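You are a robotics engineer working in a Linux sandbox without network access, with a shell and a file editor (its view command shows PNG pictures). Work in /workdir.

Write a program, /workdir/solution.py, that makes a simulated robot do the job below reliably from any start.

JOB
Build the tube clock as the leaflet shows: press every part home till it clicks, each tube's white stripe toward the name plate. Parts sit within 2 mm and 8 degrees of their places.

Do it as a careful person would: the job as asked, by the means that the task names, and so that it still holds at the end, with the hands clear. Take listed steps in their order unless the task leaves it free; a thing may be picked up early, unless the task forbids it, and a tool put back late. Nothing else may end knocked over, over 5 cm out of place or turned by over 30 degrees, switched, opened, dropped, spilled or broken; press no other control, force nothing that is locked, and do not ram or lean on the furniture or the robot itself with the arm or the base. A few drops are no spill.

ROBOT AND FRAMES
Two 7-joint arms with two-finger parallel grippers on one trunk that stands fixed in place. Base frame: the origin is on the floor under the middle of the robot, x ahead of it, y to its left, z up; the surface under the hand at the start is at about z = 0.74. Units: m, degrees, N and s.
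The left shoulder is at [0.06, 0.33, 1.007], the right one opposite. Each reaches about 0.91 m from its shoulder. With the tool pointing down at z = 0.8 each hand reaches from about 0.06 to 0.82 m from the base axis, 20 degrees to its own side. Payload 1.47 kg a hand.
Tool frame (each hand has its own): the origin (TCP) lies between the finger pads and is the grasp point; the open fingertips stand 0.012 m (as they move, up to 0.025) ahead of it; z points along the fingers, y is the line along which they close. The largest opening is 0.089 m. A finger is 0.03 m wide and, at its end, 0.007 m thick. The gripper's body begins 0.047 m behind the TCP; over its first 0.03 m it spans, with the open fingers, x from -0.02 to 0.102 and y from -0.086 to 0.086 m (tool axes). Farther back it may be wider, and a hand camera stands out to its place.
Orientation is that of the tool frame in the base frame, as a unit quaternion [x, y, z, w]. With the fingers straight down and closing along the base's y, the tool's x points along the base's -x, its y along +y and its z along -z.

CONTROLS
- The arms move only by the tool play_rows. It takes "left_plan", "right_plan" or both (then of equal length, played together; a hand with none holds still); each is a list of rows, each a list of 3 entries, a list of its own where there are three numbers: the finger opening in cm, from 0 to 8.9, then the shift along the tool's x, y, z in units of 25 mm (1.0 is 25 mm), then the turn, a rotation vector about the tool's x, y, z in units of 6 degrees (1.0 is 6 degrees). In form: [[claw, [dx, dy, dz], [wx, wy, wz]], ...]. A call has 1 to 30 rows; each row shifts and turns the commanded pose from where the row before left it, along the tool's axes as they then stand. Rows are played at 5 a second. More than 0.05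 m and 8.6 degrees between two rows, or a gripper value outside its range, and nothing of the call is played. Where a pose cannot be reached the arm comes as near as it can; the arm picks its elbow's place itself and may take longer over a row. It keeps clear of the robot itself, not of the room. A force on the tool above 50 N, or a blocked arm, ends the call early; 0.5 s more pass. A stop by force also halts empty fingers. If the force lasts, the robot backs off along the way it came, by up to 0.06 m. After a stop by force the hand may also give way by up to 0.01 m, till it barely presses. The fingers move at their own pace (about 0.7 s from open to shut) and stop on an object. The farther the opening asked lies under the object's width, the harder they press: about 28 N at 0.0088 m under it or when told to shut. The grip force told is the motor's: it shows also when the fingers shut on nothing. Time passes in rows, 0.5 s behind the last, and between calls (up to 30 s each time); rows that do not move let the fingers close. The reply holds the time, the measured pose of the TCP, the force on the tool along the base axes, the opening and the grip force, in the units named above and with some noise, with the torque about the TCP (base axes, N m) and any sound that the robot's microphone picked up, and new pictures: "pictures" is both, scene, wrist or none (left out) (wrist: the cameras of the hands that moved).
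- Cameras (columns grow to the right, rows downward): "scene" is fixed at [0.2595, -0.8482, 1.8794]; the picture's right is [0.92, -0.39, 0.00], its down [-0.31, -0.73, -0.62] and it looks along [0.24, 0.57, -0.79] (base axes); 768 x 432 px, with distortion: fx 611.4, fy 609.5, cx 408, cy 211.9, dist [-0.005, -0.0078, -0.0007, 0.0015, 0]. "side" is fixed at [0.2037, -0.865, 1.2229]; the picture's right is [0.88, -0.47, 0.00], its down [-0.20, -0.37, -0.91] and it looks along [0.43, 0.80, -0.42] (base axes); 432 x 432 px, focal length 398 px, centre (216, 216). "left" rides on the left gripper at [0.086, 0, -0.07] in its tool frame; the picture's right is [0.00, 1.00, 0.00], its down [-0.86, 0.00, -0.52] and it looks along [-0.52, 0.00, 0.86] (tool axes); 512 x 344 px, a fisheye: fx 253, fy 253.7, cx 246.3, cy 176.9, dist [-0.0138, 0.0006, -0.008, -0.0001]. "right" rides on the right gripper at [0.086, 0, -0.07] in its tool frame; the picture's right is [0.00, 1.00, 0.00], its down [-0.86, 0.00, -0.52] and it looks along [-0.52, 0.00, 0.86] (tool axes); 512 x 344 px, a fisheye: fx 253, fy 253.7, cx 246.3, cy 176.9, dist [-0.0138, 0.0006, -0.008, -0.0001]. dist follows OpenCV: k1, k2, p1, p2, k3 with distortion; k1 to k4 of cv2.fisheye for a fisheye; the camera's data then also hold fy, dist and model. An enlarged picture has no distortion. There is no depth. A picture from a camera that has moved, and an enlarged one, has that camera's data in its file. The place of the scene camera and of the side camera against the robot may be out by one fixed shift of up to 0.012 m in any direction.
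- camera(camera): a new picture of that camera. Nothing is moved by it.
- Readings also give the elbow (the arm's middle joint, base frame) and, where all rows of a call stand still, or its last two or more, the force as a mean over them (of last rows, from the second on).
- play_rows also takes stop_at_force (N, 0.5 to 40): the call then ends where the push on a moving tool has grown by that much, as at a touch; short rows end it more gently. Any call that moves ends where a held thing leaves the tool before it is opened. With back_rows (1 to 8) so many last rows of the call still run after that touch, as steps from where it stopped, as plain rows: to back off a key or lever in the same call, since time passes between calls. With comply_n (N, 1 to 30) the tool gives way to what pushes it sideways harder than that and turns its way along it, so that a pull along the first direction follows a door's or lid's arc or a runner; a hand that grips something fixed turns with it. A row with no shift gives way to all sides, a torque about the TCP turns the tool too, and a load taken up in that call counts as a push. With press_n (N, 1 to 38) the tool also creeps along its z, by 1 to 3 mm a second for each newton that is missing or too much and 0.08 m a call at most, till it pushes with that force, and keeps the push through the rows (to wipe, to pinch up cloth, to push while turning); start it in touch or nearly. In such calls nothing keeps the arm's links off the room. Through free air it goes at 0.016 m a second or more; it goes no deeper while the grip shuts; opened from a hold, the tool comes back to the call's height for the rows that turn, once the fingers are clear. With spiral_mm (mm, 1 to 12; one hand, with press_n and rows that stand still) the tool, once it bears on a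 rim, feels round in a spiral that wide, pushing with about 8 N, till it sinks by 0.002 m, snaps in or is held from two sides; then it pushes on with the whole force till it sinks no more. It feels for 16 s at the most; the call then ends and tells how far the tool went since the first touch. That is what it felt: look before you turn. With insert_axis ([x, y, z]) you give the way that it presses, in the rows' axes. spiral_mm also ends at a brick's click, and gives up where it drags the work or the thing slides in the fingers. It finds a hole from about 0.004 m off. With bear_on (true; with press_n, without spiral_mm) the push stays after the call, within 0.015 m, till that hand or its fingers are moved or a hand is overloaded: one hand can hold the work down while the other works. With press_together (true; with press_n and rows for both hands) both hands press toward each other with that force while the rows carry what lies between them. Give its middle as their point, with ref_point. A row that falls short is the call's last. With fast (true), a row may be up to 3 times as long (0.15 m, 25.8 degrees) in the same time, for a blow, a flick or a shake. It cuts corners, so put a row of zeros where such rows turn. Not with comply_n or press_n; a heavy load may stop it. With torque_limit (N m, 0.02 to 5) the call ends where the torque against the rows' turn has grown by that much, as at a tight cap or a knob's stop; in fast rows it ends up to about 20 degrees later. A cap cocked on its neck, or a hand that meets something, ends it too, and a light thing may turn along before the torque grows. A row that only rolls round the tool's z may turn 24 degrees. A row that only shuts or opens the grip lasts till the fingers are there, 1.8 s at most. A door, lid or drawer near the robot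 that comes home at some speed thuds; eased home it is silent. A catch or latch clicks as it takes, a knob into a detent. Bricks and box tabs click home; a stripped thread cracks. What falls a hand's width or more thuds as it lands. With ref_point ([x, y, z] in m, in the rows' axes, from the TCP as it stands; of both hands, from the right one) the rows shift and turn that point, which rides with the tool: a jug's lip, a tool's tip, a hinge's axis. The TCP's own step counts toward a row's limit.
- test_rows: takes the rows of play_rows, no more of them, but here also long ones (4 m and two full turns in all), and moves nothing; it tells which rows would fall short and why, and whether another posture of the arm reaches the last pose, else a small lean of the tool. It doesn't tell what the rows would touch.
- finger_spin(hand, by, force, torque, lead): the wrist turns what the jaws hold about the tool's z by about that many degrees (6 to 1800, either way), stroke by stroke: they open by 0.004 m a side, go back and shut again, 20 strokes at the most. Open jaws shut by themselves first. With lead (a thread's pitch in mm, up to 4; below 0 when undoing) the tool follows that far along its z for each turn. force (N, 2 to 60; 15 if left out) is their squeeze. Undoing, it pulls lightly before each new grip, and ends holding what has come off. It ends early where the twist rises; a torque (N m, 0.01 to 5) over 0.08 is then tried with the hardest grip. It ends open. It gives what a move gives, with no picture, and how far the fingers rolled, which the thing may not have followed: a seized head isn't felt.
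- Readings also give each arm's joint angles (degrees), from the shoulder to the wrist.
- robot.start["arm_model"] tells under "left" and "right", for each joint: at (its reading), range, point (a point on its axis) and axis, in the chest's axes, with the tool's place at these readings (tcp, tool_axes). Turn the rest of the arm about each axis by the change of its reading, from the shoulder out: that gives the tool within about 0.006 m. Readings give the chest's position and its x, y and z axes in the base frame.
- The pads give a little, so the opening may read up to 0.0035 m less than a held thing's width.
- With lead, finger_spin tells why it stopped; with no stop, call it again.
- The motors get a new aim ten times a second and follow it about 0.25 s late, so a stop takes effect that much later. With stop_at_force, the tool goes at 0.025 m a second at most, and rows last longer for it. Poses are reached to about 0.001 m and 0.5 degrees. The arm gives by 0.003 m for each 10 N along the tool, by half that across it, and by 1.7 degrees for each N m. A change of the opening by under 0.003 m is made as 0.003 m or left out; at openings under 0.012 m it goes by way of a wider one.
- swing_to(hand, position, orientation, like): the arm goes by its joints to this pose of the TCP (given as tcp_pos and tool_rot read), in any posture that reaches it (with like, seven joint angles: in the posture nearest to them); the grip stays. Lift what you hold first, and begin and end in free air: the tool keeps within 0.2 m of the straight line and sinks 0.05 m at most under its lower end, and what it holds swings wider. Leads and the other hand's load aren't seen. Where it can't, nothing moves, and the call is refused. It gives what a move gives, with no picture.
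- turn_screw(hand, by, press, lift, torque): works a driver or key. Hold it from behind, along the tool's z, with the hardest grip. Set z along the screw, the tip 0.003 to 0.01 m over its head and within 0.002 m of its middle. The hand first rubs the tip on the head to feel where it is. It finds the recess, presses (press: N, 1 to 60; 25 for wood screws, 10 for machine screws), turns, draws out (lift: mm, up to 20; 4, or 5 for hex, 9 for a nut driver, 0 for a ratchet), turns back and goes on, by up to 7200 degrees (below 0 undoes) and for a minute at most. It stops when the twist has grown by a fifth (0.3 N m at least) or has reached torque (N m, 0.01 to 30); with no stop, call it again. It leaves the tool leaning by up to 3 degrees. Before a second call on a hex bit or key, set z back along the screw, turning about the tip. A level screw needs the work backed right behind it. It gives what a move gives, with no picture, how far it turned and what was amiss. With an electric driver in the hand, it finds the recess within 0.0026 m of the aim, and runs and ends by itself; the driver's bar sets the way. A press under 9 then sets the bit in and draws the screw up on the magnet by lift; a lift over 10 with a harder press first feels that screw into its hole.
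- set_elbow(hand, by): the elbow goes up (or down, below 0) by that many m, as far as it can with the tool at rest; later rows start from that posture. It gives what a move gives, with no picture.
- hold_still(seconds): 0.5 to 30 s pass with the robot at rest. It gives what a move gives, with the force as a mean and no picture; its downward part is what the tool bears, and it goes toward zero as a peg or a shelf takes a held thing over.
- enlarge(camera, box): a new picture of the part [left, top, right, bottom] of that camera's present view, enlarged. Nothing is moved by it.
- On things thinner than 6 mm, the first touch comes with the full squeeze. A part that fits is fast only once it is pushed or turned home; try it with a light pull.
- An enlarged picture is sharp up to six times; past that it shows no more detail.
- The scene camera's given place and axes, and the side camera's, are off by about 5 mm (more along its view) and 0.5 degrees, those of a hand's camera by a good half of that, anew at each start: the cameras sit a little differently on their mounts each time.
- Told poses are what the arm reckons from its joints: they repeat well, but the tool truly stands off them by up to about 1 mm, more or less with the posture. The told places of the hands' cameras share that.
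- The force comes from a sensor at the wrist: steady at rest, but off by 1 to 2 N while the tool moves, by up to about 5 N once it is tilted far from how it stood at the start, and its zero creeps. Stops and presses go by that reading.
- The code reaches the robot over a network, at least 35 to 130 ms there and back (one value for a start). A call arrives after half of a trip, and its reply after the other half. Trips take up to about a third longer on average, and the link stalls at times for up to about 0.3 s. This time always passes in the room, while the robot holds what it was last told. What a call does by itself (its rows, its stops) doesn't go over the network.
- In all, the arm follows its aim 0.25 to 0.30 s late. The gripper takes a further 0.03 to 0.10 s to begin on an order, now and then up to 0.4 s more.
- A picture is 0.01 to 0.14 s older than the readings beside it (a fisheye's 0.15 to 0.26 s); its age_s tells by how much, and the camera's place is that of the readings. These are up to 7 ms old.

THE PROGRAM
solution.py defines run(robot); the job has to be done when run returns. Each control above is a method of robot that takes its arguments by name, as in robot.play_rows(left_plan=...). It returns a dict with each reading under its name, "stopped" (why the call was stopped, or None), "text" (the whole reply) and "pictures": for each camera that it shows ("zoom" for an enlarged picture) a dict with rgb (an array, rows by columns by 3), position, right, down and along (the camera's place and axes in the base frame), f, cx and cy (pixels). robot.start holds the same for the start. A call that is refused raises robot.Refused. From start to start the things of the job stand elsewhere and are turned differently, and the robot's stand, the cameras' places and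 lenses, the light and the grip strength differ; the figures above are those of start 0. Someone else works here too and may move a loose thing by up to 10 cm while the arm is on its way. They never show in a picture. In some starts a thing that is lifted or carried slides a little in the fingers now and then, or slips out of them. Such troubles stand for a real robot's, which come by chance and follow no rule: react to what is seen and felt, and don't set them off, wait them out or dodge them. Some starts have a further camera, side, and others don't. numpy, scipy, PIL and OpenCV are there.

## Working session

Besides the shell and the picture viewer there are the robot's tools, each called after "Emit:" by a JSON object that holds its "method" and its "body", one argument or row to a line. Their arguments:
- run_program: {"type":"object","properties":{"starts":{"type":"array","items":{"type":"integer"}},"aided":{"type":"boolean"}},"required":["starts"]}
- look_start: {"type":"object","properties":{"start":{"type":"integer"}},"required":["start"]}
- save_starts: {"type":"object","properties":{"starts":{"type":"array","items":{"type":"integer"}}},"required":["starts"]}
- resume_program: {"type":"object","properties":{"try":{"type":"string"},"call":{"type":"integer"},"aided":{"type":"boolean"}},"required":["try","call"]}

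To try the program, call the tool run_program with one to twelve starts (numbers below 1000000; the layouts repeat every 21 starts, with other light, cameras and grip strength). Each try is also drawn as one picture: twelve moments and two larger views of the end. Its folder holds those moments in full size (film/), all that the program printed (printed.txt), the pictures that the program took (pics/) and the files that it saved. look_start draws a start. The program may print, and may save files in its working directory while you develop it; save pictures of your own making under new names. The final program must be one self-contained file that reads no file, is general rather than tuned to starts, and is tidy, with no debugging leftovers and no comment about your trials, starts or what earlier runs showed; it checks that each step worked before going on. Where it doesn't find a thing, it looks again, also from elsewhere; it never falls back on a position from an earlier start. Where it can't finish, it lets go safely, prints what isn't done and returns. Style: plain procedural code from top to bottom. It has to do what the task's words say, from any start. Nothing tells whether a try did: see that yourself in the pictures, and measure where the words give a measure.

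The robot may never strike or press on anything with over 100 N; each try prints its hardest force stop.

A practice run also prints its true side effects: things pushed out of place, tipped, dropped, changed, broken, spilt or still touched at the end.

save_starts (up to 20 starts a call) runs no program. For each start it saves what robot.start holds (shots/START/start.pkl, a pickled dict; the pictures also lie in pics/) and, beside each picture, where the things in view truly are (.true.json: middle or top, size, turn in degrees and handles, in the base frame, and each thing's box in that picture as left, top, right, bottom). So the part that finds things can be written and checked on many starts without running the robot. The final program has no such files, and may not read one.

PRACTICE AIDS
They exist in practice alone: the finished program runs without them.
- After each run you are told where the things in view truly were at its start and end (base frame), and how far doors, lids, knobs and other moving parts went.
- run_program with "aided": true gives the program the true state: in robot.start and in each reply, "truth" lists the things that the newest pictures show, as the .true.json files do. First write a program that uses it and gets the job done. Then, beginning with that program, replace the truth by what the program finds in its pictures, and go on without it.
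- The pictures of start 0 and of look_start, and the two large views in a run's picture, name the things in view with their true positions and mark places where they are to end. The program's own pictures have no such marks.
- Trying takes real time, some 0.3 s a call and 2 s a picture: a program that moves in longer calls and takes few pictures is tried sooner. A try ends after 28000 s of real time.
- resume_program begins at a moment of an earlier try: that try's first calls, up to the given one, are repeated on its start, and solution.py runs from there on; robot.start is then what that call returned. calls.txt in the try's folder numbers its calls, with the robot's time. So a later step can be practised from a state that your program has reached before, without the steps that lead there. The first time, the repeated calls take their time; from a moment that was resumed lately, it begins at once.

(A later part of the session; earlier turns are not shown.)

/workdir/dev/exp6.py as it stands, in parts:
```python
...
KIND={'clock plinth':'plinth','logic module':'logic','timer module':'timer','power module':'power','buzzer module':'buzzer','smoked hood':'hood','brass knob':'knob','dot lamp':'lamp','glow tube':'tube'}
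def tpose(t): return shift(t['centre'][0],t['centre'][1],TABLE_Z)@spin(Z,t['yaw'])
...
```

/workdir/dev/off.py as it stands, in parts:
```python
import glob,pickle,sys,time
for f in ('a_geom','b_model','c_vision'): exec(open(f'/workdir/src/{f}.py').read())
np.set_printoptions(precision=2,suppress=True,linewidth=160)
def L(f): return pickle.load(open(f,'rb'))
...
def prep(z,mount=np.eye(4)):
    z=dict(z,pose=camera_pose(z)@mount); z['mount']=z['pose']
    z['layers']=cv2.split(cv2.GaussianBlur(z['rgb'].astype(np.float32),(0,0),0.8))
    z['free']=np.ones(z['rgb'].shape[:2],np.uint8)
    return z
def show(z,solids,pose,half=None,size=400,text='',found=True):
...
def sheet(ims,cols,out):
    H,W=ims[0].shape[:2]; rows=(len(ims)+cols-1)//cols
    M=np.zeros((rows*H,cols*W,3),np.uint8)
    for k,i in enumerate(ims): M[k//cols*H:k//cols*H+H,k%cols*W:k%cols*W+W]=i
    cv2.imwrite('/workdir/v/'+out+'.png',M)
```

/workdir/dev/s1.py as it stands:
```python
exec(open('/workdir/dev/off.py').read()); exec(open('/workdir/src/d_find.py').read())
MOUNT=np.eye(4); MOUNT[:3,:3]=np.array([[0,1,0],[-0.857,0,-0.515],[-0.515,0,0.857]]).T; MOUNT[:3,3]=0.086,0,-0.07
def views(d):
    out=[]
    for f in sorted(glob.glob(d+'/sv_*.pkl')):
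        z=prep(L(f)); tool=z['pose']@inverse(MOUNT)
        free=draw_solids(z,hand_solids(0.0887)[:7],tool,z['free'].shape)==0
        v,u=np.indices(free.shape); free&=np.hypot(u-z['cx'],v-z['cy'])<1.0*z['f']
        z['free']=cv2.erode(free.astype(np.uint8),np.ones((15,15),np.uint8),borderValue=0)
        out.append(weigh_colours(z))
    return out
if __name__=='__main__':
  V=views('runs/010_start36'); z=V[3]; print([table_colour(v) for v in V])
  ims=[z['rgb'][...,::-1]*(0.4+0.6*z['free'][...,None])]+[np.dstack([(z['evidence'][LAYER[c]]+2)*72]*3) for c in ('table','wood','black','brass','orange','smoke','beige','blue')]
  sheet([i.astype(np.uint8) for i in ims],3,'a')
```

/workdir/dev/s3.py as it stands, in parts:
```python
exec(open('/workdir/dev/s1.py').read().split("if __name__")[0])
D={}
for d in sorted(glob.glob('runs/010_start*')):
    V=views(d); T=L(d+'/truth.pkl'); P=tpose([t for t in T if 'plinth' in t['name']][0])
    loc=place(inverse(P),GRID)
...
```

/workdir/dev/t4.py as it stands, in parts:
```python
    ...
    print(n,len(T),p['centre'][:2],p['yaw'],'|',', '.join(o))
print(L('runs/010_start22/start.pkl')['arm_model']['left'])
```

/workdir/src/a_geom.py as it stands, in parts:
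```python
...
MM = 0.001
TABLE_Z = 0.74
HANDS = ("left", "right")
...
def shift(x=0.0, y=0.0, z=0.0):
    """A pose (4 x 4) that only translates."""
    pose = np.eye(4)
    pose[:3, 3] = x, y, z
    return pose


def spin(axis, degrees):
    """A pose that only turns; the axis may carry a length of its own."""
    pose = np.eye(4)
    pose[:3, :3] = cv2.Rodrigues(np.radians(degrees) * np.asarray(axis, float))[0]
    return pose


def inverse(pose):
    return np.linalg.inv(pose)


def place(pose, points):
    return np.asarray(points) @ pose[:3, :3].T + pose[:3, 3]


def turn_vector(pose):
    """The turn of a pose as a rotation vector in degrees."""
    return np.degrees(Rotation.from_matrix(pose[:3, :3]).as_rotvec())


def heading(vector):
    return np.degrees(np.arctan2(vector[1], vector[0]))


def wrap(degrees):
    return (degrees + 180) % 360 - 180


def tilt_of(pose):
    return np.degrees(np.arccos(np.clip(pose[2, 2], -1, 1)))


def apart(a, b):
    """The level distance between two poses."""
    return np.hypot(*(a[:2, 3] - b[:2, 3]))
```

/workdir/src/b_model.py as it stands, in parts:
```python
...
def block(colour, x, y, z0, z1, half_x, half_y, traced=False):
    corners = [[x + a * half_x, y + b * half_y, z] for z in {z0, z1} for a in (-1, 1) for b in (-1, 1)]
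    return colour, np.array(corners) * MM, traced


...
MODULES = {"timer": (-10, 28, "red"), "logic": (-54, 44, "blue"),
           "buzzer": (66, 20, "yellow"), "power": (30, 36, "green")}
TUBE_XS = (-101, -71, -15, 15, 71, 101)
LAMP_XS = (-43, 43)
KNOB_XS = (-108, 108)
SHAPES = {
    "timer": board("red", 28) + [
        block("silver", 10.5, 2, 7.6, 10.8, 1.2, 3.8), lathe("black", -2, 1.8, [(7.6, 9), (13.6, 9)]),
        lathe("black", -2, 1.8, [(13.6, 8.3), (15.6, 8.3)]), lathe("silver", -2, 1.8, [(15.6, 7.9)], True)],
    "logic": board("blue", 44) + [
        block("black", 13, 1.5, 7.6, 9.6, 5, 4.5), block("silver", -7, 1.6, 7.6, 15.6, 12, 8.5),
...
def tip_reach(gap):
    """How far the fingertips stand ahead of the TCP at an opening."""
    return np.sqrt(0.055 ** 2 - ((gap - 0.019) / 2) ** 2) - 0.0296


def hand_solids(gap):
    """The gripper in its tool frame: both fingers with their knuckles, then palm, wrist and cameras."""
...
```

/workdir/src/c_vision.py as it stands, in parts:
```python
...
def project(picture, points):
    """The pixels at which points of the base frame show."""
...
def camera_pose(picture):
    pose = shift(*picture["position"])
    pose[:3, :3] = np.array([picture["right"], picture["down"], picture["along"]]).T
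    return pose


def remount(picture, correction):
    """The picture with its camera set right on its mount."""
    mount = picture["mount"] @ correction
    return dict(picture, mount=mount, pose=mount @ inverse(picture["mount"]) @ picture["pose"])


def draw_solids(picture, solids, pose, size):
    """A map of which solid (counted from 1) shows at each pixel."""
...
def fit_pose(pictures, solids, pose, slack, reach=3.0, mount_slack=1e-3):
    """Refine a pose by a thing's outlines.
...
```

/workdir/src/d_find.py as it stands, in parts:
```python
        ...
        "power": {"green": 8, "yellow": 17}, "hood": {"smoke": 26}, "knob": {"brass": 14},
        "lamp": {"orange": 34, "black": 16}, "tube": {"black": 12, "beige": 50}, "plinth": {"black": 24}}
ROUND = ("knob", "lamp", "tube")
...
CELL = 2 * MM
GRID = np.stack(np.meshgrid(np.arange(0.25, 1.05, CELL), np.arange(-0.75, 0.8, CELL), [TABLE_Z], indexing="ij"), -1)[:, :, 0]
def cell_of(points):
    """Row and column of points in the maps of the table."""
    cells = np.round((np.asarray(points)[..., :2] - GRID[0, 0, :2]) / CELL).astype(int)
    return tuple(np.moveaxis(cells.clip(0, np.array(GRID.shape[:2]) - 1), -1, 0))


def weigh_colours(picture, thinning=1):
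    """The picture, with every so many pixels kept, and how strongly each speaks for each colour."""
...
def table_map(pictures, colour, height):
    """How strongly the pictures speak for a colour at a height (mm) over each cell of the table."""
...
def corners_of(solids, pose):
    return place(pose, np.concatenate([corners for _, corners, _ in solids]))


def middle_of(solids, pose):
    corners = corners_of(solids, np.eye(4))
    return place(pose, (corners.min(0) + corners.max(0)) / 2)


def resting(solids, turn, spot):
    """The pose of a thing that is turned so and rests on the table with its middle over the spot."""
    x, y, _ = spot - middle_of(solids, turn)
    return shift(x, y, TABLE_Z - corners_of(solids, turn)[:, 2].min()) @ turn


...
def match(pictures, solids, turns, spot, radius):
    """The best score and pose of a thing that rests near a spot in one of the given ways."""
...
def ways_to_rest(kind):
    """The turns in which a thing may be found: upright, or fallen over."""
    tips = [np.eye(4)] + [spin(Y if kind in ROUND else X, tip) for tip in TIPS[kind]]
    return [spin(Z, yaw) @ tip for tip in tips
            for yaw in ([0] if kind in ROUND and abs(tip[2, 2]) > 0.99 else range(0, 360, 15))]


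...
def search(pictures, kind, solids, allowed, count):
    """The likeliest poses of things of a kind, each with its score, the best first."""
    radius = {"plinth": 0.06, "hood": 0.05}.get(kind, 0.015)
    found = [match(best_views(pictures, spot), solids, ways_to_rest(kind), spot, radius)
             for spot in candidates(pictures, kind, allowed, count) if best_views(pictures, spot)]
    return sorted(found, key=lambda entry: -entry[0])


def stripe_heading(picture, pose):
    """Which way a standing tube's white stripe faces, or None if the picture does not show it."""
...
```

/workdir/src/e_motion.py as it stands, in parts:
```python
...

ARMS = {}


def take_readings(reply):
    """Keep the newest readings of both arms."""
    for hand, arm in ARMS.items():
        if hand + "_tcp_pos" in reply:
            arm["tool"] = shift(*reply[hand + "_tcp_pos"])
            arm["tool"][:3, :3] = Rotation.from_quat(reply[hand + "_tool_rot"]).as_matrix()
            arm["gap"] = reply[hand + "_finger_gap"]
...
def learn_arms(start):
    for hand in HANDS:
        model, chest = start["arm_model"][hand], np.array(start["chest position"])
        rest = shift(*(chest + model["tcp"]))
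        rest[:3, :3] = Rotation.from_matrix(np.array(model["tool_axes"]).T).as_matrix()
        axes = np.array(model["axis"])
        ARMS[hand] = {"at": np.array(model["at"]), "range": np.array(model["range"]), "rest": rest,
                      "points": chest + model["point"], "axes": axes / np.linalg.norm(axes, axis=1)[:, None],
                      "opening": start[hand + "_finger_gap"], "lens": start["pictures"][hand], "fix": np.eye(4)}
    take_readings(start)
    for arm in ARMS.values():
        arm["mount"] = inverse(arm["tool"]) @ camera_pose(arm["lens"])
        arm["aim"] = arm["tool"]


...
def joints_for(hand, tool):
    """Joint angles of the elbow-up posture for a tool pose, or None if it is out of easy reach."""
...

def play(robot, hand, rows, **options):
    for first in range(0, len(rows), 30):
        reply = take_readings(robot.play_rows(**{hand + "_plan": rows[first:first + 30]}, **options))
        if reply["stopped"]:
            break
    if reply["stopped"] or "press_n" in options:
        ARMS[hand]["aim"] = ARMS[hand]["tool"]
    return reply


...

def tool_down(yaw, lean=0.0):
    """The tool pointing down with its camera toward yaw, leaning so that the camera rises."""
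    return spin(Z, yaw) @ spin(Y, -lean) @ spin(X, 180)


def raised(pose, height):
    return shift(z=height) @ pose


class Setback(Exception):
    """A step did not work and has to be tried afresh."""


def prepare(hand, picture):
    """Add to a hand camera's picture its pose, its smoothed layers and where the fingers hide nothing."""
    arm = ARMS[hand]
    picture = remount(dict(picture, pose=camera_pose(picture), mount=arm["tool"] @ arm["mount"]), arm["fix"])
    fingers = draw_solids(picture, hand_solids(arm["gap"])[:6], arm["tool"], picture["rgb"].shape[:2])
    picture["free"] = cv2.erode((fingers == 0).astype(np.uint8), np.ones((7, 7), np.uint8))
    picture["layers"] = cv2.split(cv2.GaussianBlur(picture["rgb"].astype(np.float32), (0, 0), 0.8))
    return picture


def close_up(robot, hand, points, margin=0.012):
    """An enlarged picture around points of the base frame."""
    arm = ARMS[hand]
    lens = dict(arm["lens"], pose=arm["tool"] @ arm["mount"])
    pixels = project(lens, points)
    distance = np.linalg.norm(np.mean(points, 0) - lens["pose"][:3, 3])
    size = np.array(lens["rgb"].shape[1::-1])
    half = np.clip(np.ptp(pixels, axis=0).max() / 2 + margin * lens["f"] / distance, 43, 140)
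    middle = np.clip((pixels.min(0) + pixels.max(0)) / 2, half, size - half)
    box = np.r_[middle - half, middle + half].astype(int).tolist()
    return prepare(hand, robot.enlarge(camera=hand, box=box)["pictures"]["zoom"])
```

```bash
cd /workdir; sed -i 's/"lamp": {"orange": 34, "black": 16}/"lamp": {"orange": 34}/' src/d_find.py
python3 - <<'E'
s=open('src/e_motion.py').read()
i=s.index('def play(')
s=s[:i]
s=s.replace('''ARMS = {}
''','''ARMS = {}
SIDE = {"left": 1, "right": -1}
SWING_Z = 0.95
SWING_RADIUS = 0.64


class Setback(Exception):
    """A step did not work and has to be tried afresh."""
''')
s=s.replace('''"lens": start["pictures"][hand], "fix": np.eye(4)}''','''"lens": start["pictures"][hand], "fix": np.eye(4),
                      "load": None, "parked": False}''')
s+='''def tool_down(yaw, lean=0.0):
    """The tool pointing down with its camera toward yaw, leaning so that the camera rises."""
    return spin(Z, yaw) @ spin(Y, -lean) @ spin(X, 180)


def raised(pose, height):
    return shift(z=height) @ pose


def overhead(hand, tool):
    """The pose over a tool pose from which the arm swings clear of everything."""
    outward = tool[:2, 3] - ARMS[hand]["points"][0, :2]
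    return shift(*outward * min(0, SWING_RADIUS / np.linalg.norm(outward) - 1), max(0, SWING_Z - tool[2, 3])) @ tool


def check_load(hand):
    arm = ARMS[hand]
    if arm["load"] and arm["gap"] < arm["load"]["width"] - 3.5 * MM:
        raise Setback(f"the {arm['load']['kind']} slipped")


def play(robot, hand, poses, **options):
    """Lead the tool through poses, one a row. Unless the options ask for one, a stop is a setback."""
    arm, rows = ARMS[hand], []
    for pose in poses:
        step, arm["aim"] = inverse(arm["aim"]) @ pose, pose
        rows.append([arm["opening"] * 100, (step[:3, 3] / 0.025).tolist(), (turn_vector(step) / 6).tolist()])
    for first in range(0, len(rows), 30):
        reply = take_readings(robot.play_rows(**{hand + "_plan": rows[first:first + 30]}, **options))
        if reply["stopped"]:
            break
    short = np.linalg.norm(arm["aim"][:3, 3] - arm["tool"][:3, 3]) > 5 * MM
    if reply["stopped"] or short or "press_n" in options:
        arm["aim"] = arm["tool"]
    check_load(hand)
    if not options and (reply["stopped"] or short):
        raise Setback(f"the {hand} arm was held up: {reply['stopped'] or 'it fell short'}")
    return reply


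def stay(robot, hand, rows, **options):
    return play(robot, hand, [ARMS[hand]["aim"]] * rows, **options)


def move_straight(robot, hand, goal, pace=0.035, **options):
    """Move the tool along a line, by pace (m) a row."""
    start = ARMS[hand]["aim"]
    way, turn = goal[:3, 3] - start[:3, 3], turn_vector(inverse(start) @ goal)
    count = int(max(np.linalg.norm(way) / pace, np.linalg.norm(turn) / 8)) + 1
    return play(robot, hand, [shift(*way * k / count) @ start @ spin(turn, k / count) for k in range(1, count + 1)], **options)


def set_opening(robot, hand, opening):
    ARMS[hand]["opening"] = float(np.clip(opening, 0, 0.089))
    return stay(robot, hand, 2)


def swing(robot, hand, goal):
    """Take the tool to a pose in free air, by way of the poses overhead."""
    arm, over = ARMS[hand], overhead(hand, goal)
    joints = joints_for(hand, over)
    if joints is None:
        raise Setback("a pose is out of reach")
    if not np.allclose(overhead(hand, arm["aim"]), arm["aim"], atol=2 * MM):
        move_straight(robot, hand, overhead(hand, arm["aim"]))
    reply = take_readings(robot.swing_to(hand=hand, position=over[:3, 3].tolist(), like=joints.tolist(),
                                         orientation=Rotation.from_matrix(over[:3, :3]).as_quat().tolist()))
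    arm["aim"] = arm["tool"] if reply["stopped"] else over
    check_load(hand)
    if reply["stopped"]:
        raise Setback(f"the {hand} arm was held up: {reply['stopped']}")
    if not np.allclose(over, goal):
        move_straight(robot, hand, goal)


def park(robot, hand):
    if not ARMS[hand]["parked"]:
        swing(robot, hand, shift(0.28, 0.5 * SIDE[hand], 1.03) @ tool_down(35 * SIDE[hand]))
        ARMS[hand]["parked"] = True


def travel(robot, hand, goal):
    """Swing one arm to a pose, with the other out of its way."""
    park(robot, HANDS[hand == "left"])
    ARMS[hand]["parked"] = False
    swing(robot, hand, goal)


def prepare(hand, picture):
    """Add to a hand camera's picture its pose, its smoothed layers and where the hand hides nothing."""
    arm = ARMS[hand]
    picture = remount(dict(picture, pose=camera_pose(picture), mount=arm["tool"] @ arm["mount"]), arm["fix"])
    free = draw_solids(picture, hand_solids(arm["gap"])[:7], arm["tool"], picture["rgb"].shape[:2]) == 0
    if picture.get("model") == "fisheye":
        rows, columns = np.indices(free.shape)
        free &= np.hypot(columns - picture["cx"], rows - picture["cy"]) < picture["f"]
    picture["free"] = cv2.erode(free.astype(np.uint8), np.ones((15, 15), np.uint8), borderValue=0)
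    picture["layers"] = cv2.split(cv2.GaussianBlur(picture["rgb"].astype(np.float32), (0, 0), 0.8))
    return picture


def wide_view(robot, hand):
    take_readings(robot.hold_still(seconds=0.5))
    return prepare(hand, robot.camera(camera=hand)["pictures"][hand])


def close_up(robot, hand, points, margin=0.012):
    """An enlarged picture around points of the base frame."""
    arm = ARMS[hand]
    take_readings(robot.hold_still(seconds=0.5))
    lens = dict(arm["lens"], pose=arm["tool"] @ arm["mount"])
    pixels = project(lens, points)
    distance = np.linalg.norm(np.mean(points, 0) - lens["pose"][:3, 3])
    size = np.array(lens["rgb"].shape[1::-1])
    half = np.clip(np.ptp(pixels, axis=0).max() / 2 + margin * lens["f"] / distance, 43, 150)
    middle = np.clip((pixels.min(0) + pixels.max(0)) / 2, half, size - half)
    box = np.r_[middle - half, middle + half].astype(int).tolist()
    return prepare(hand, robot.enlarge(camera=hand, box=box)["pictures"]["zoom"])


'''
open('src/e_motion.py','w').write(s)
E
cat > src/f_world.py <<'E'
# ---------------------------------------------------------------- what is where

WORLD = {"plinth": None, "seated": []}
# Where the TCP goes to look over the table (ahead, to its own side), and how far the tool leans there.
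VIEWS = ((0.4, 0.45, 45), (0.68, 0.42, 35), (0.66, 0.12, 35), (0.41, 0.08, 45))
WORK_AREA = (np.abs(GRID[..., 0] - 0.64) < 0.32) & (np.abs(GRID[..., 1]) < 0.7)
# Scores of a wide view above which a tall part is taken to stand there.
LIKELY = {"hood": 0.2, "lamp": -0.7, "tube": -0.1}


def untraced(solids, pose):
    return [(colour, place(pose, corners), False) for colour, corners, _ in solids]


def assembly():
    """The plinth with the parts that sit on it, as one thing."""
    return SHAPES["plinth"] + [solid for kind, seat in WORLD["seated"] for solid in untraced(SHAPES[kind], seat)]


def widened(heights, margin):
    return cv2.dilate(heights, cv2.getStructuringElement(cv2.MORPH_ELLIPSE, (2 * round(margin / CELL) + 1,) * 2))


def footprint(solids, pose, margin):
    """A map of a thing's heights over the table, widened by a margin."""
    heights = np.zeros(GRID.shape[:2], np.float32)
    for _, corners, _ in sorted(untraced(solids, pose), key=lambda solid: solid[1][:, 2].max()):
        hull = cv2.convexHull(np.stack(cell_of(corners)[::-1], 1).astype(np.int32))
        cv2.fillConvexPoly(heights, hull, corners[:, 2].max() - TABLE_Z)
    return widened(heights, margin)


def map_heights(pictures):
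    """How high things stand on the table: racks and small things by a rule of thumb, large ones as steep slopes."""
    bare = table_map(pictures, "table", 8)
    bare[footprint(SHAPES["plinth"], WORLD["plinth"], 0.014) > 0] = 1
    covered = (bare < -1.1).astype(np.uint8)
    large = cv2.morphologyEx(covered, cv2.MORPH_OPEN, np.ones((35, 35), np.uint8))
    wood = cv2.morphologyEx((table_map(pictures, "wood", 15) > 0).astype(np.uint8), cv2.MORPH_OPEN, np.ones((4, 4), np.uint8))
    wood = cv2.morphologyEx(wood, cv2.MORPH_CLOSE, np.ones((9, 9), np.uint8))
    WORLD["fixed"] = np.maximum(0.015 * wood, 0.02 * large + 2.5 * CELL * cv2.distanceTransform(large, cv2.DIST_L2, 3))
    WORLD["loose"] = np.maximum(0.02 * covered * (1 - widened(wood, 0.006)), 0.0005 * (bare < -0.5))


def note_part(kind, pose):
    WORLD["loose"] = np.maximum(WORLD["loose"], footprint(SHAPES[kind], pose, 0.002))


def forget_part(kind, pose):
    """Take a part out of the map of obstacles, and its place out of the lists of finds."""
    WORLD["loose"][footprint(SHAPES[kind], pose, 0.008) > 0] = 0
    spot = middle_of(SHAPES[kind], pose)
    for other, finds in WORLD["finds"].items():
        finds[:] = [(score, find) for score, find in finds
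                    if np.hypot(*(middle_of(SHAPES[other], find) - spot)[:2]) > (0.05 if other == "hood" else 0.015)]


def calibrate(robot, hand):
    """Measure the plinth from three sides, and from this how the hand's camera sits on its mount."""
    arm, plinth, pictures = ARMS[hand], WORLD["plinth"], []
    outward = heading(plinth[:3, 3] - arm["points"][0])
    for side, along in (-120, 0.03), (0, -0.03), (120, 0):
        tool = shift(*place(plinth, [along, 0, 0.15 + along])) @ tool_down(outward + side)
        travel(robot, hand, shift(*overhead(hand, tool)[:2, 3] - tool[:2, 3]) @ tool)
        pictures.append(close_up(robot, hand, corners_of(SHAPES["plinth"], plinth), 0))
    rings = [(colour, corners, traced and len(corners) > 4) for colour, corners, traced in assembly()]
    for solids, reach in (rings, 6), (assembly(), 1):
        plinth, share, fix = fit_pose(pictures, solids, plinth, [5, 5, 0, 0, 0, 3], reach, [2, 2, 3, 0.4, 0.4, 0.4])
        pictures = [remount(picture, fix) for picture in pictures]
        arm["fix"] = arm["fix"] @ fix
    WORLD["plinth"] = plinth
    return share


def centre_camera(robot, hand):
    """Set the camera sideways so that it sees the fingers evenly about the tool's middle."""
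    arm = ARMS[hand]
    set_opening(robot, hand, 0.02)
    fingers = [(colour, corners, k % 3 == 0) for k, (colour, corners, _) in enumerate(hand_solids(arm["gap"])[:6])]
    picture = close_up(robot, hand, corners_of(fingers[::3], arm["tool"]), 0.005)
    seen, share, _ = fit_pose([dict(picture, free=np.ones_like(picture["free"]))], fingers, arm["tool"], [2, 2, 2, 0, 0, 0])
    aside = (inverse(arm["tool"]) @ seen)[1, 3]
    arm["fix"] = inverse(arm["mount"]) @ shift(y=-aside) @ arm["mount"] @ arm["fix"]


def survey(robot, kinds):
    """Look over the table with both hands for the plinth, the parts still needed and what is in the way."""
    pictures = []
    for hand in HANDS:
        set_opening(robot, hand, 0.089)
        for ahead, aside, lean in VIEWS:
            travel(robot, hand, shift(ahead, aside * SIDE[hand], 1.03) @ tool_down(0, lean))
            pictures.append(weigh_colours(wide_view(robot, hand)))
    score, plinth = search(pictures, "plinth", assembly(), WORK_AREA, 2)[0]
    if score < -0.4:
        raise Setback("the plinth is not to be seen")
    known = WORLD["plinth"]
    if known is None or apart(known, plinth) > 0.01 or abs(heading((inverse(known) @ plinth)[:2, 0])) > 5:
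        WORLD["plinth"] = plinth
        for hand in HANDS[::-1]:
            calibrate(robot, hand)
            travel(robot, hand, shift(0.55, 0.45 * SIDE[hand], 1.0) @ tool_down(0, 20))
            centre_camera(robot, hand)
    map_heights(pictures)
    allowed = WORK_AREA & (footprint(SHAPES["plinth"], WORLD["plinth"], 0.004) == 0)
    WORLD["finds"] = {kind: search(pictures, kind, SHAPES[kind], allowed, kinds.count(kind) + 5) for kind in set(kinds)}
    for kind, least in LIKELY.items():
        for score, pose in WORLD["finds"].get(kind, [])[:kinds.count(kind)]:
            if score > least:
                note_part(kind, pose)


E
cat > src/g_plan.py <<'E'
# ---------------------------------------------------------------- planning grasps

IMPOSSIBLE = 1000
LIFT = 0.09
ALL_ROUND = range(0, 360, 15)
SYMMETRY = {"hood": (0, 180), "knob": ALL_ROUND, "lamp": ALL_ROUND}


def grip(start, end, width, directions, floor=-99, lean=-1, cost=0):
    """A way to hold a part (mm): the line that the pads touch, the width, where the camera may face, how low the
    fingertips may go, the lean up to which it can be pressed home like that, and how little the grip is liked."""
    return {"line": np.linspace(start, end, 12) * MM, "width": width * MM, "directions": directions,
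            "floor": floor * MM, "lean": lean, "cost": cost}


def module_grips(kind, x, y, width, top):
    return [grip((x, y, 7.6), (x, y, top), width, (0, 180), 8.5, 0),
            grip((-6, 0, 6.8), (6, 0, 6.8), 23, (0, 180), cost=5),
            grip((0, -6, 6.8), (0, 6, 6.8), MODULES[kind][1], (90, 270), cost=5)]


GRIPS = {
    "timer": module_grips("timer", -2, 1.8, 18, 13.6), "logic": module_grips("logic", -7, 1.6, 17, 15.6),
    "buzzer": module_grips("buzzer", 0, 2, 16, 16.5), "power": module_grips("power", -6, 1.5, 17, 18),
    "hood": [grip((0, 0, 10), (0, 0, 26), 40, (0, 180), 10, 10)],
    "knob": [grip((0, 0, 0), (0, 0, 15), 22, ALL_ROUND, lean=20)],
    "lamp": [grip((0, 0, 9), (0, 0, 25), 11, ALL_ROUND, 9, 60), grip((0, 0, 7), (0, 0, 25), 11, ALL_ROUND, 1.5, 60, 5),
             grip((0, 0, 26), (0, 0, 39), 8, ALL_ROUND, 26, 60, 25)],
    "tube": [grip((0, 0, 28), (0, 0, 54), 19, ALL_ROUND, 28, 20)],
}


def lay_pads(way, turn, pose):
    """The tool's pose in the part's frame that covers a grip's line best at a given turn, and the length covered."""
    tip = tip_reach(way["width"])
    across, deep = np.meshgrid(np.linspace(-12, 12, 9) * MM, np.arange(-8, 25, 0.5) * MM)
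    origins = way["line"].mean(0) - place(turn, np.stack([across.ravel(), 0 * deep.ravel(), tip - deep.ravel()], 1))
    corners = origins[:, None] + place(turn, [[x, 0, z] for x in (-0.015, 0.015) for z in (tip, tip - 0.03)])
    clear = (corners[..., 2].min(1) > way["floor"]) & (place(pose, corners)[..., 2].min(1) > TABLE_Z + 1.5 * MM)
    line = (way["line"] - origins[:, None]) @ turn[:3, :3]
    inside = np.minimum(0.015 - np.abs(line[..., 0]), 0.015 - np.abs(line[..., 2] - tip + 0.015))
    cover = clear * np.clip(inside / (2 * MM), 0, 1).mean(1) * np.linalg.norm(way["line"][-1] - way["line"][0])
    best = np.argmax(cover - 0.05 * np.abs(across.ravel()) - 0.001 * deep.ravel())
    return shift(*origins[best]) @ turn, cover[best]


def grasps(kind, pose, pressing):
    """The ways to take a part where it rests, each as cost, tool pose in the part's frame and width."""
    found = []
    for way in GRIPS[kind]:
        for direction in way["directions"]:
            if abs((pose @ spin(Z, direction))[2, 1]) > 0.2:
                continue
            for lean in range(-180, 180, 5):
                turn = tool_down(direction, lean)
                slant = 180 - tilt_of(pose @ turn)
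                if slant < 58 and not (pressing and abs(lean) > way["lean"]):
                    grasp, cover = lay_pads(way, turn, pose)
                    if cover > 2 * MM:
                        cost = way["cost"] + 0.3 * slant + 0.4 * abs(lean) * pressing + 0.06 / cover
                        found.append((cost, grasp, way["width"]))
    return sorted(found, key=lambda entry: entry[0])


@cache
def hand_points(gap):
    """Points all over the gripper, the closer together the nearer to the fingertips."""
    points = []
    for _, corners, _ in hand_solids(gap):
        low, high = corners.min(0), corners.max(0)
        step = 3 * MM if high[2] > -0.01 else 8 * MM
        grid = np.stack(np.meshgrid(*(np.linspace(a, b, int((b - a) / step) + 2) for a, b in zip(low, high))), -1)
        points.append(grid[((grid == low) | (grid == high)).any(-1)])
    return np.concatenate(points)


def obstacles():
    """Maps of the heights to keep above, with wider and wider margins, each with the cost of not doing so."""
    heights = np.max([WORLD["fixed"], WORLD["loose"], footprint(assembly(), WORLD["plinth"], 0)], 0).astype(np.float32)
    return [(cost, widened(heights, margin) + TABLE_Z) for cost, margin in ((IMPOSSIBLE, 0), (25, 0.002), (10, 0.006), (4, 0.016))]


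def effort(hand, tool, gap, maps):
    """The cost of a tool pose, from the arm's stretch and the room round the hand."""
    stretch = np.linalg.norm(place(tool, -0.22 * Z) - ARMS[hand]["points"][0])
    if not 0.27 < stretch < 0.725:
        return IMPOSSIBLE
    points = place(tool, hand_points(gap))
    cells = cell_of(points)
    crowding = sum(cost for cost, heights in maps if (heights[cells] > points[:, 2]).any())
    return crowding + 20 * abs(stretch - 0.5) + 300 * max(0, stretch - 0.68, 0.35 - stretch)


def outlook(tool):
    """The pose from which the camera sees, past the fingers, the place that a tool pose works on."""
    back = tool @ shift(-0.04, 0, -LIFT)
    return raised(back, max(0, tool[2, 3] + LIFT - back[2, 3]))


def can_visit(hand, tool, maps):
    return (effort(hand, tool, 0.05, maps[:2]) < IMPOSSIBLE
            and all(joints_for(hand, pose) is not None for pose in (tool, overhead(hand, tool))))


def can_work(hand, tool, maps):
    return can_visit(hand, outlook(tool), maps) and all(joints_for(hand, raised(tool, up)) is not None for up in (0, LIFT))


def best_move(kind, pose, targets, pressing, maps):
    """The cheapest way to carry a part to one of the targets, which come with costs of their own, or None."""
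    least, move = IMPOSSIBLE, None
    for cost, grasp, width in grasps(kind, pose, pressing) if targets else []:
        for hand in HANDS:
            taking = cost + effort(hand, pose @ grasp, width + 0.012, maps) if cost < least else IMPOSSIBLE
            if taking >= least:
                continue
            totals = np.array([taking + extra + effort(hand, target @ grasp, width + 0.006, maps) for extra, target in targets])
            if totals.min() >= least or not can_work(hand, pose @ grasp, maps):
                continue
            for k in totals.argsort()[:6]:
                if totals[k] < least and can_work(hand, targets[k][1] @ grasp, maps):
                    least = totals[k] - 1
                    move = {"hand": hand, "kind": kind, "grasp": grasp, "width": width, "target": targets[k][1],
                            "pressing": pressing}
    return move


def free_spots(pose, seat, maps):
    """Roomy places on the table for a part to wait at, handy for the arm nearest to its seat, each with its cost."""
    room = CELL * cv2.distanceTransform((maps[0][1] <= np.float32(TABLE_Z)).astype(np.uint8), cv2.DIST_L2, 3)
    shoulder = min((arm["points"][0] for arm in ARMS.values()), key=lambda point: np.linalg.norm(point - seat[:3, 3]))
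    stretch = np.linalg.norm((GRID - shoulder)[..., :2], axis=-1)
    cost = (500 * np.maximum(0, 0.08 - room) + 400 * np.maximum(0, np.abs(stretch - 0.5) - 0.1)
            + 20 * np.linalg.norm(GRID - pose[:3, 3], axis=-1))
    cost[(room < 0.03) | (GRID[..., 0] < 0.4) | ~WORK_AREA] = IMPOSSIBLE
    spots = []
    while len(spots) < 5 and cost.min() < IMPOSSIBLE:
        spots.append((cost.min(), GRID[np.unravel_index(cost.argmin(), cost.shape)]))
        cost[np.linalg.norm(GRID - spots[-1][1], axis=-1) < 0.12] = IMPOSSIBLE
    return spots


def plan_move(kind, pose, seat, ready):
    """The next move for a part: to its seat if it is ready and that can be done, else to a better place on the table."""
    maps = obstacles()
    seats = [(0, seat @ spin(Z, yaw)) for yaw in SYMMETRY.get(kind, (0,))] if ready else []
    spots, tilt = free_spots(pose, seat, maps), tilt_of(pose)

    def waiting(tip):
        return [(cost, resting(SHAPES[kind], spin(Z, yaw) @ tip, spot)) for cost, spot in spots for yaw in range(0, 360, 30)]

    lying = shift(*-pose[:3, 3]) @ pose
    for targets, pressing in (seats, True), (waiting(np.eye(4)), False):
        move = best_move(kind, pose, targets, pressing, maps)
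        if not move and tilt > 70:
            onward = (entry for entry in waiting(lying) if best_move(kind, entry[1], targets, pressing, maps))
            move = best_move(kind, pose, list(islice(onward, 6)), False, maps)
        if move:
            return move
    raise Setback(f"there is no way to take the {kind}")


E
cat > src/h_job.py <<'E'
# ---------------------------------------------------------------- handling parts

STEPS = ([(kind, shift(x * MM, 0.027, 0.0236)) for kind, (x, _, _) in MODULES.items()]
         + [("hood", shift(0, 0.027, 0.0236))] + [("knob", shift(x * MM, 0.027, 0.03)) for x in KNOB_XS]
         + [("lamp", shift(x * MM, -0.026, 0.0245)) for x in LAMP_XS]
         + [("tube", shift(x * MM, -0.026, 0.024)) for x in TUBE_XS])
# The score of a close-up above which it shows the part.
SURE = 0.3


def measure(pictures, kind, pose):
    """A part's exact pose from close-ups, and the share of its outline that agrees."""
    leaning = 10 < tilt_of(pose) < 80 and len(pictures) > 1
    turning = 0 if kind in ROUND and tilt_of(pose) < 5 else 4
    slack = np.r_[np.abs(pose[:3, :3].T @ np.diag([3, 3, 3 * leaning])).sum(1), turning * np.abs(pose[2, :3])]
    return fit_pose(pictures, SHAPES[kind], pose, slack + leaning * np.array([0, 0, 0, 5, 5, 0]), 2.5)[:2]


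def examine(robot, kind, pose):
    """Look at a part from near by, and from more sides if it has fallen or hides its stripe.

    Gives its pose, or None if it is not there, and whether all is known to seat it."""
    solids, maps, pictures, sides = SHAPES[kind], obstacles(), [], []
    spot = middle_of(solids, pose)
    hand = min(HANDS, key=lambda hand: np.linalg.norm(spot - ARMS[hand]["points"][0]))
    outward = heading(spot - ARMS[hand]["points"][0])
    first = heading(-pose[:3, 1]) if kind == "tube" else outward
    looks = [(first + turn, 0) for turn in (0, 120, -120, 30, -30, 150, -150, 90, -90, 60, -60, 180)]
    for side, lean in looks + [(outward, 30), (outward, 50)]:
        tool = shift(*spot[:2], TABLE_Z + 0.01) @ tool_down(side, lean) @ shift(0.045, 0, -0.12)
        if lean and pictures or any(abs(wrap(side - other)) < 80 for other in sides) or not can_visit(hand, tool, maps):
            continue
        travel(robot, hand, tool)
        if ARMS[hand]["opening"] < 0.04:
            set_opening(robot, hand, 0.05)
        sides.append(side)
        pictures.append(close_up(robot, hand, corners_of(solids, pose), 0.025))
        score, pose = match([weigh_colours(picture, 2) for picture in pictures], solids, ways_to_rest(kind), spot, 0.015)
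        if score < SURE:
            return None, False
        pose, _ = measure(pictures, kind, pose)
        if kind == "tube" and tilt_of(pose) < 5:
            stripe = stripe_heading(pictures[-1], measure(pictures[-1:], kind, pose)[0])
            if stripe is not None:
                return shift(*pose[:3, 3]) @ spin(Z, stripe + 90), True
        elif tilt_of(pose) < 5 or len(pictures) > 1:
            break
    return pose if pictures else None, kind != "tube"


def find_part(robot, kind):
    """Go through the likeliest finds of a kind until one proves right."""
    finds = WORLD["finds"][kind]
    while finds:
        _, guess = finds.pop(0)
        pose, ready = examine(robot, kind, guess)
        if pose is not None:
            forget_part(kind, guess)
            forget_part(kind, pose)
            return pose, ready
        if len(finds) < 3:
            break
    raise Setback(f"no {kind} is where it was seen")


def pick(robot, move, pose):
    """Take a part and lift it."""
    hand, kind, grasp, width = (move[key] for key in ("hand", "kind", "grasp", "width"))
    arm = ARMS[hand]
    travel(robot, hand, outlook(pose @ grasp))
    set_opening(robot, hand, width + 0.012)
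    picture = close_up(robot, hand, corners_of(SHAPES[kind], pose))
    score, rough = match([weigh_colours(picture, 2)], SHAPES[kind], [shift(*-pose[:3, 3]) @ pose], middle_of(SHAPES[kind], pose), 0.004)
    if score < SURE:
        raise Setback(f"the {kind} has moved")
    pose, _ = measure([picture], kind, shift(*rough[:2, 3] - pose[:2, 3]) @ pose)
    goal = pose @ grasp
    move_straight(robot, hand, raised(goal, LIFT))
    move_straight(robot, hand, raised(goal, 0.04))
    move_straight(robot, hand, goal, 0.01, stop_at_force=4)
    if arm["tool"][2, 3] > goal[2, 3] + 2.5 * MM:
        raise Setback(f"the fingers met something at the {kind}")
    set_opening(robot, hand, 0)
    if abs(arm["gap"] - width + 0.5 * MM) > 3 * MM:
        raise Setback(f"the fingers did not get the {kind}")
    x, _, z = (inverse(arm["tool"]) @ goal)[:3, 3]
    arm["load"] = dict(move, held=shift(x, 0, z) @ inverse(grasp), origin=pose)
    if 10 < tilt_of(pose) < 70:
        move_straight(robot, hand, shift(*0.025 * pose[:3, 2]) @ arm["aim"], 0.005)
    move_straight(robot, hand, raised(arm["aim"], goal[2, 3] + LIFT - arm["aim"][2, 3]), 0.02)


def release(robot, hand):
    """Open the fingers a little and draw them up."""
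    arm = ARMS[hand]
    arm["load"] = None
    if arm["opening"] == 0:
        set_opening(robot, hand, arm["gap"] + 0.007)
    move_straight(robot, hand, raised(arm["aim"], LIFT), 0.02)


def set_down(robot, hand, target):
    """Put the part in the hand on the table; gives its pose there."""
    arm = ARMS[hand]
    held = arm["load"]["held"]
    goal = target @ inverse(held)
    travel(robot, hand, raised(goal, LIFT))
    move_straight(robot, hand, raised(goal, 0.015))
    move_straight(robot, hand, raised(goal, -0.003), 0.002, stop_at_force=3)
    release(robot, hand)


def locate_plinth(robot, hand, seat):
    """Measure the plinth afresh around a seat, past the part in the hand."""
    arm, plinth = ARMS[hand], WORLD["plinth"]
    picture = close_up(robot, hand, place(plinth @ seat, [[x, y, 0] for x in (-0.06, 0.06) for y in (-0.06, 0.06)]), 0)
    solids = assembly() + untraced(SHAPES[arm["load"]["kind"]], inverse(plinth) @ arm["tool"] @ arm["load"]["held"])
    plinth, share, _ = fit_pose([picture], solids, plinth, [2, 2, 0, 0, 0, 1], 3)
    if share < 0.3:
        raise Setback("the plinth is not where it was")
    WORLD["plinth"] = plinth


def wiggle(tool, centre, radius, yaw):
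    """Poses that lead a held part round a small level circle while they rock it about its upright axis."""
    angles = np.arange(1, 13) * np.pi / 4
    return [shift(*centre + reach * radius * np.array([np.cos(angle), np.sin(angle), 0]))
            @ spin(Z, yaw * np.sin(angle * 4 / 3)) @ shift(*-centre) @ tool
            for angle, reach in zip(angles, np.r_[0.6, np.ones(9), 0.6, 0])]


def push_in(robot, hand, home):
    """Push the held part into its seat, harder only once it sinks. Tells if it clicked, and how high it stands."""
    arm = ARMS[hand]
    held, kind = arm["load"]["held"], arm["load"]["kind"]
    down = {"insert_axis": (-arm["tool"][2, :3]).tolist()} if tilt_of(arm["tool"]) < 177 else {}

    def height():
        return (arm["tool"] @ held)[2, 3] - home[2, 3]

    for force in 8, 14, 20, 26:
        reply = stay(robot, hand, 6, press_n=force, comply_n=2, bear_on=True, **down)
        if reply.get("heard") != "snap" and height() > 2.5 * MM:
            poses = wiggle(arm["aim"], home[:3, 3], (0.5 + 0.06 * force) * MM, {"tube": 5}.get(kind, 0.6))
            reply = play(robot, hand, poses, press_n=force, bear_on=True, **down)
        clicked = reply.get("heard") == "snap"
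        if clicked or force >= 14 and height() > 4 * MM:
            break
    stay(robot, hand, 8, press_n=2, comply_n=1, **down)
    return clicked, height()


def press_home(robot, hand, target):
    """Bring the part in the hand to its seat and press it in till it clicks."""
    arm = ARMS[hand]
    held, kind, seat = arm["load"]["held"], arm["load"]["kind"], inverse(WORLD["plinth"]) @ target
    travel(robot, hand, outlook(target @ inverse(held)))
    locate_plinth(robot, hand, seat)
    home = WORLD["plinth"] @ seat
    move_straight(robot, hand, raised(home @ inverse(held), LIFT))
    move_straight(robot, hand, raised(home @ inverse(held), 0.03))
    for along in 0, 1.3 * MM, -1.3 * MM:
        goal = shift(*along * WORLD["plinth"][:3, 0]) @ home @ inverse(held)
        move_straight(robot, hand, raised(goal, 0.015 if kind == "knob" else 0.01), 0.005, stop_at_force=5)
        clicked, height = push_in(robot, hand, home)
        if clicked:
            return release(robot, hand)
        move_straight(robot, hand, raised(arm["aim"], 0.015), 0.005)
    move_straight(robot, hand, raised(arm["aim"], LIFT - 0.02))
    raise Setback(f"the {kind} did not click in")


def install(robot, kind, seat):
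    """Find a part, move it on till it can be taken properly, and seat it."""
    pose, ready = find_part(robot, kind)
    for _ in range(5):
        move = plan_move(kind, pose, WORLD["plinth"] @ seat, ready)
        pick(robot, move, pose)
        if move["pressing"]:
            press_home(robot, move["hand"], move["target"])
            return WORLD["seated"].append((kind, seat))
        set_down(robot, move["hand"], move["target"])
        pose, ready = examine(robot, kind, move["target"])
        if pose is None:
            break
    raise Setback(f"the {kind} did not come within reach")


def clear_hands(robot):
    """Put back what a hand still holds, and draw the hands up."""
    for hand, arm in ARMS.items():
        if arm["load"] and arm["gap"] > 4 * MM:
            arm["load"]["width"] = arm["gap"]
            move_straight(robot, hand, raised(arm["aim"], max(0, TABLE_Z + 0.13 - arm["aim"][2, 3])), 0.02)
            set_down(robot, hand, arm["load"]["origin"])
        elif arm["aim"][2, 3] < TABLE_Z + 0.11:
            release(robot, hand)
        arm["load"] = None


def run(robot):
    learn_arms(robot.start)
    steps = list(STEPS)
    for _ in range(12):
        try:
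            clear_hands(robot)
            survey(robot, [kind for kind, _ in steps])
            while steps:
                install(robot, *steps[0])
                steps.pop(0)
            break
        except (Setback, robot.Refused) as trouble:
            print("Setback:", trouble)
    clear_hands(robot)
    for hand in HANDS:
        park(robot, hand)
    print("Not done: " + ", ".join(kind for kind, _ in steps) if steps else "The clock is built.")
E
sed -i '1i from functools import cache\nfrom itertools import islice\n' src/a_geom.py; head -8 src/a_geom.py
```

```text
from functools import cache
from itertools import islice

import cv2
import numpy as np
from scipy.ndimage import map_coordinates
from scipy.spatial.transform import Rotation
```

```bash
cd /workdir; cat > dev/p1.py <<'E'
exec(open('/workdir/dev/s1.py').read().split("if __name__")[0])
for f in ('e_motion','f_world','g_plan','h_job'): exec(open(f'/workdir/src/{f}.py').read())
def dry(d,verbose=True):
    st=L(d+'/start.pkl'); learn_arms(st); V=views(d); T=L(d+'/truth.pkl')
    WORLD.update(plinth=tpose([t for t in T if 'plinth' in t['name']][0]),seated=[],finds={})
    map_heights(V)
    parts=[]
    for t in T:
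        k=KIND[t['name']]
        if k=='plinth': continue
        P=tpose(t)
        if t['tilt']>10: P=[p for s,p in search(V,k,SHAPES[k],WORK_AREA,7) if tilt_of(p)>10 and np.hypot(*(middle_of(SHAPES[k],p)[:2]-t['centre'][:2]))<0.02][0]
        elif k in('knob','lamp'): P=shift(*P[:3,3])
        parts.append((k,P))
        if k in LIKELY: note_part(k,P)
    im=np.clip((obstacles()[0][1]-TABLE_Z)*1000,0,1e9); im=(np.sqrt(im)*25).clip(0,255).astype(np.uint8)[::-1,::-1]
    out=d[-7:]+':'
    for kind,seat in STEPS:
        i=[k for k,_ in parts].index(kind); P=parts.pop(i)[1]; forget_part(kind,P); t0=time.time(); out+=' '+kind
        for n in range(4):
            try: m=plan_move(kind,P,WORLD['plinth']@seat,True)
            except Setback as e: out+=' FAIL'; break
            out+='[%s %.0f w%.0f%s]'%(m['hand'][0],180-tilt_of(P@m['grasp']),m['width']*1000,'' if m['pressing'] else ' >%.2f,%.2f'%tuple(m['target'][:2,3]))
            if m['pressing']: break
            P=m['target']
        if time.time()-t0>3: out+='%.0fs'%(time.time()-t0)
        WORLD['seated'].append((kind,seat))
    print(out,flush=True); return np.dstack([im]*3)
if __name__=='__main__':
    ims=[dry(d) for d in sys.argv[2:]]; sheet(ims,2,sys.argv[1])
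E
(time python3 dev/p1.py a runs/010_start{36,22,27,39} > /tmp/o1 2>&1 &  python3 dev/p1.py b runs/010_start{33,34,35,31,40} > /tmp/o2 2>&1; wait); cat /tmp/o1 /tmp/o2
```

```text
start36: timer[l 0 w18] logic[r 10 w23 >0.57,-0.31][r 0 w17] buzzer[l 0 w16] power[l 0 w17] hood[r 0 w40] knob[r 20 w22] knob[r 5 w22] lamp[l 0 w11 >0.50,0.06][l 55 w11] lamp[r 5 w11] tube[l 0 w19] tube[l 0 w19] tube[l 0 w19] tube[r 20 w19] tube[r 0 w19] tube[r 0 w19]
start22: timer[l 20 w23 >0.56,0.28][l 0 w18] logic[l 0 w17] buzzer[l 15 w20 >0.45,0.11][l 0 w16] power[l 0 w17] hood FAIL knob[l 0 w22] knob[l 0 w22] lamp[l 0 w11] lamp[l 10 w11] tube[l 0 w19] tube[l 0 w19] tube[l 0 w19] tube[r 0 w19] tube[r 0 w19] tube[l 0 w19]
start27: timer[l 0 w18] logic[l 0 w17] buzzer[l 0 w16] power[l 0 w36 >0.55,0.53][l 0 w17] hood[r 0 w40] knob[l 10 w22] knob[r 20 w22] lamp[l 0 w11] lamp[l 0 w11] tube[l 20 w19] tube[l 0 w19] tube[l 0 w19] tube[l 0 w19] tube[r 10 w19] tube[r 0 w19]
Traceback (most recent call last):
  File "/workdir/dev/p1.py", line 30, in <module>
    ims=[dry(d) for d in sys.argv[2:]]; sheet(ims,2,sys.argv[1])
         ~~~^^^
  File "/workdir/dev/p1.py", line 12, in dry
    if t['tilt']>10: P=[p for s,p in search(V,k,SHAPES[k],WORK_AREA,7) if tilt_of(p)>10 and np.hypot(*(middle_of(SHAPES[k],p)[:2]-t['centre'][:2]))<0.02][0]
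                       ~~~~~~~~~~~~~~~~~~~~~~~~~~~~~~~~~~~~~~~~~~~~~~~~~~~~~~~~~~~~~~~~~~~~~~~~~~~~~~~~~~~~~~~~~~~~~~~~~~~~~~~~~~~~~~~~~~~~~~~~~~~~~~~~~~^^^
IndexError: list index out of range
start33: timer[l 0 w18] logic[r 15 w44 >0.47,0.25][l 0 w17] buzzer[l 0 w16] power[r 0 w17] hood[r 0 w40] knob[r 0 w22] knob[l 10 w22] lamp[l 0 w11] lamp[r 5 w11] tube[l 35 w19 >0.65,0.42][l 0 w19] tube[l 0 w19] tube[l 30 w19 >0.43,0.14][r 5 w19] tube[r 0 w19] tube[l 0 w19] tube[r 0 w19]
start34: timer[l 0 w18] logic[l 0 w17] buzzer[l 0 w16] power[l 0 w17] hood[r 0 w40] knob[r 5 w22] knob[l 0 w22] lamp[l 5 w11] lamp[r 5 w11] tube[l 0 w19] tube[l 0 w19] tube[l 0 w19] tube[r 20 w19] tube[l 0 w19] tube[r 0 w19]
start35: timer[l 20 w28 >0.43,0.13][r 0 w18] logic[l 0 w17] buzzer[l 0 w16] power[l 0 w17] hood[r 0 w40] knob[l 0 w22] knob[r 0 w22] lamp[l 0 w11] lamp[r 25 w11] tube[l 0 w19] tube[l 0 w19] tube[l 0 w19] tube[r 0 w19] tube[r 0 w19] tube[l 0 w19]
start31: timer[l 0 w18] logic[l 0 w17] buzzer[l 0 w16] power[l 0 w17] hood[r 0 w40] knob[l 35 w22 >0.49,0.09][l 5 w22] knob[r 0 w22] lamp[l 5 w11] lamp[r 10 w11] tube[l 0 w19] tube[l 0 w19] tube[l 0 w19] tube[r 0 w19] tube[r 0 w19] tube[r 0 w19]
start40: timer[l 0 w18] logic[l 0 w17] buzzer[l 0 w16] power[r 0 w17] hood[r 30 w40 >0.57,-0.39][r 0 w40] knob[r 5 w22] knob[r 10 w22] lamp[l 15 w11] lamp[r 5 w11] tube[l 20 w19] tube[r 0 w19] tube[l 10 w19] tube[r 0 w19] tube[r 0 w19] tube[r 45 w19 >0.63,-0.52][r 0 w19]
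real	0m26.677s
user	0m25.569s
sys	0m0.742s
```

```bash
cd /workdir; ls runs/006_start18 runs/005_start18 runs/006_start39 | tr '\n' ' '; python3 - <<'E'
exec(open('/workdir/dev/off.py').read())
ims=[]
for f in sorted(glob.glob('runs/010_start39/*.pkl')):
    if 'truth' in f or 'start.pkl' in f: continue
    z=prep(L(f)); u=project(z,np.array([[0.67,-0.414,0.764]]))[0]; H,W=z['free'].shape
    if 0<u[0]<W and 0<u[1]<H:
        sc=z['f']/np.linalg.norm(z['pose'][:3,3]-[0.67,-0.414,0.764])
        if sc>600: ims.append(show(z,[block('x',0,0,0,0,1,1)],shift(0.67,-0.414,0.764),0.05*sc,text=f[17:]))
sheet(ims,4,'a')
E
```

```text
runs/005_start18: calls.txt film film.png pics printed.txt solution.py  runs/006_start18: calls.txt film film.png pics printed.txt solution.py  runs/006_start39: calls.txt film film.png pics printed.txt solution.py 
```

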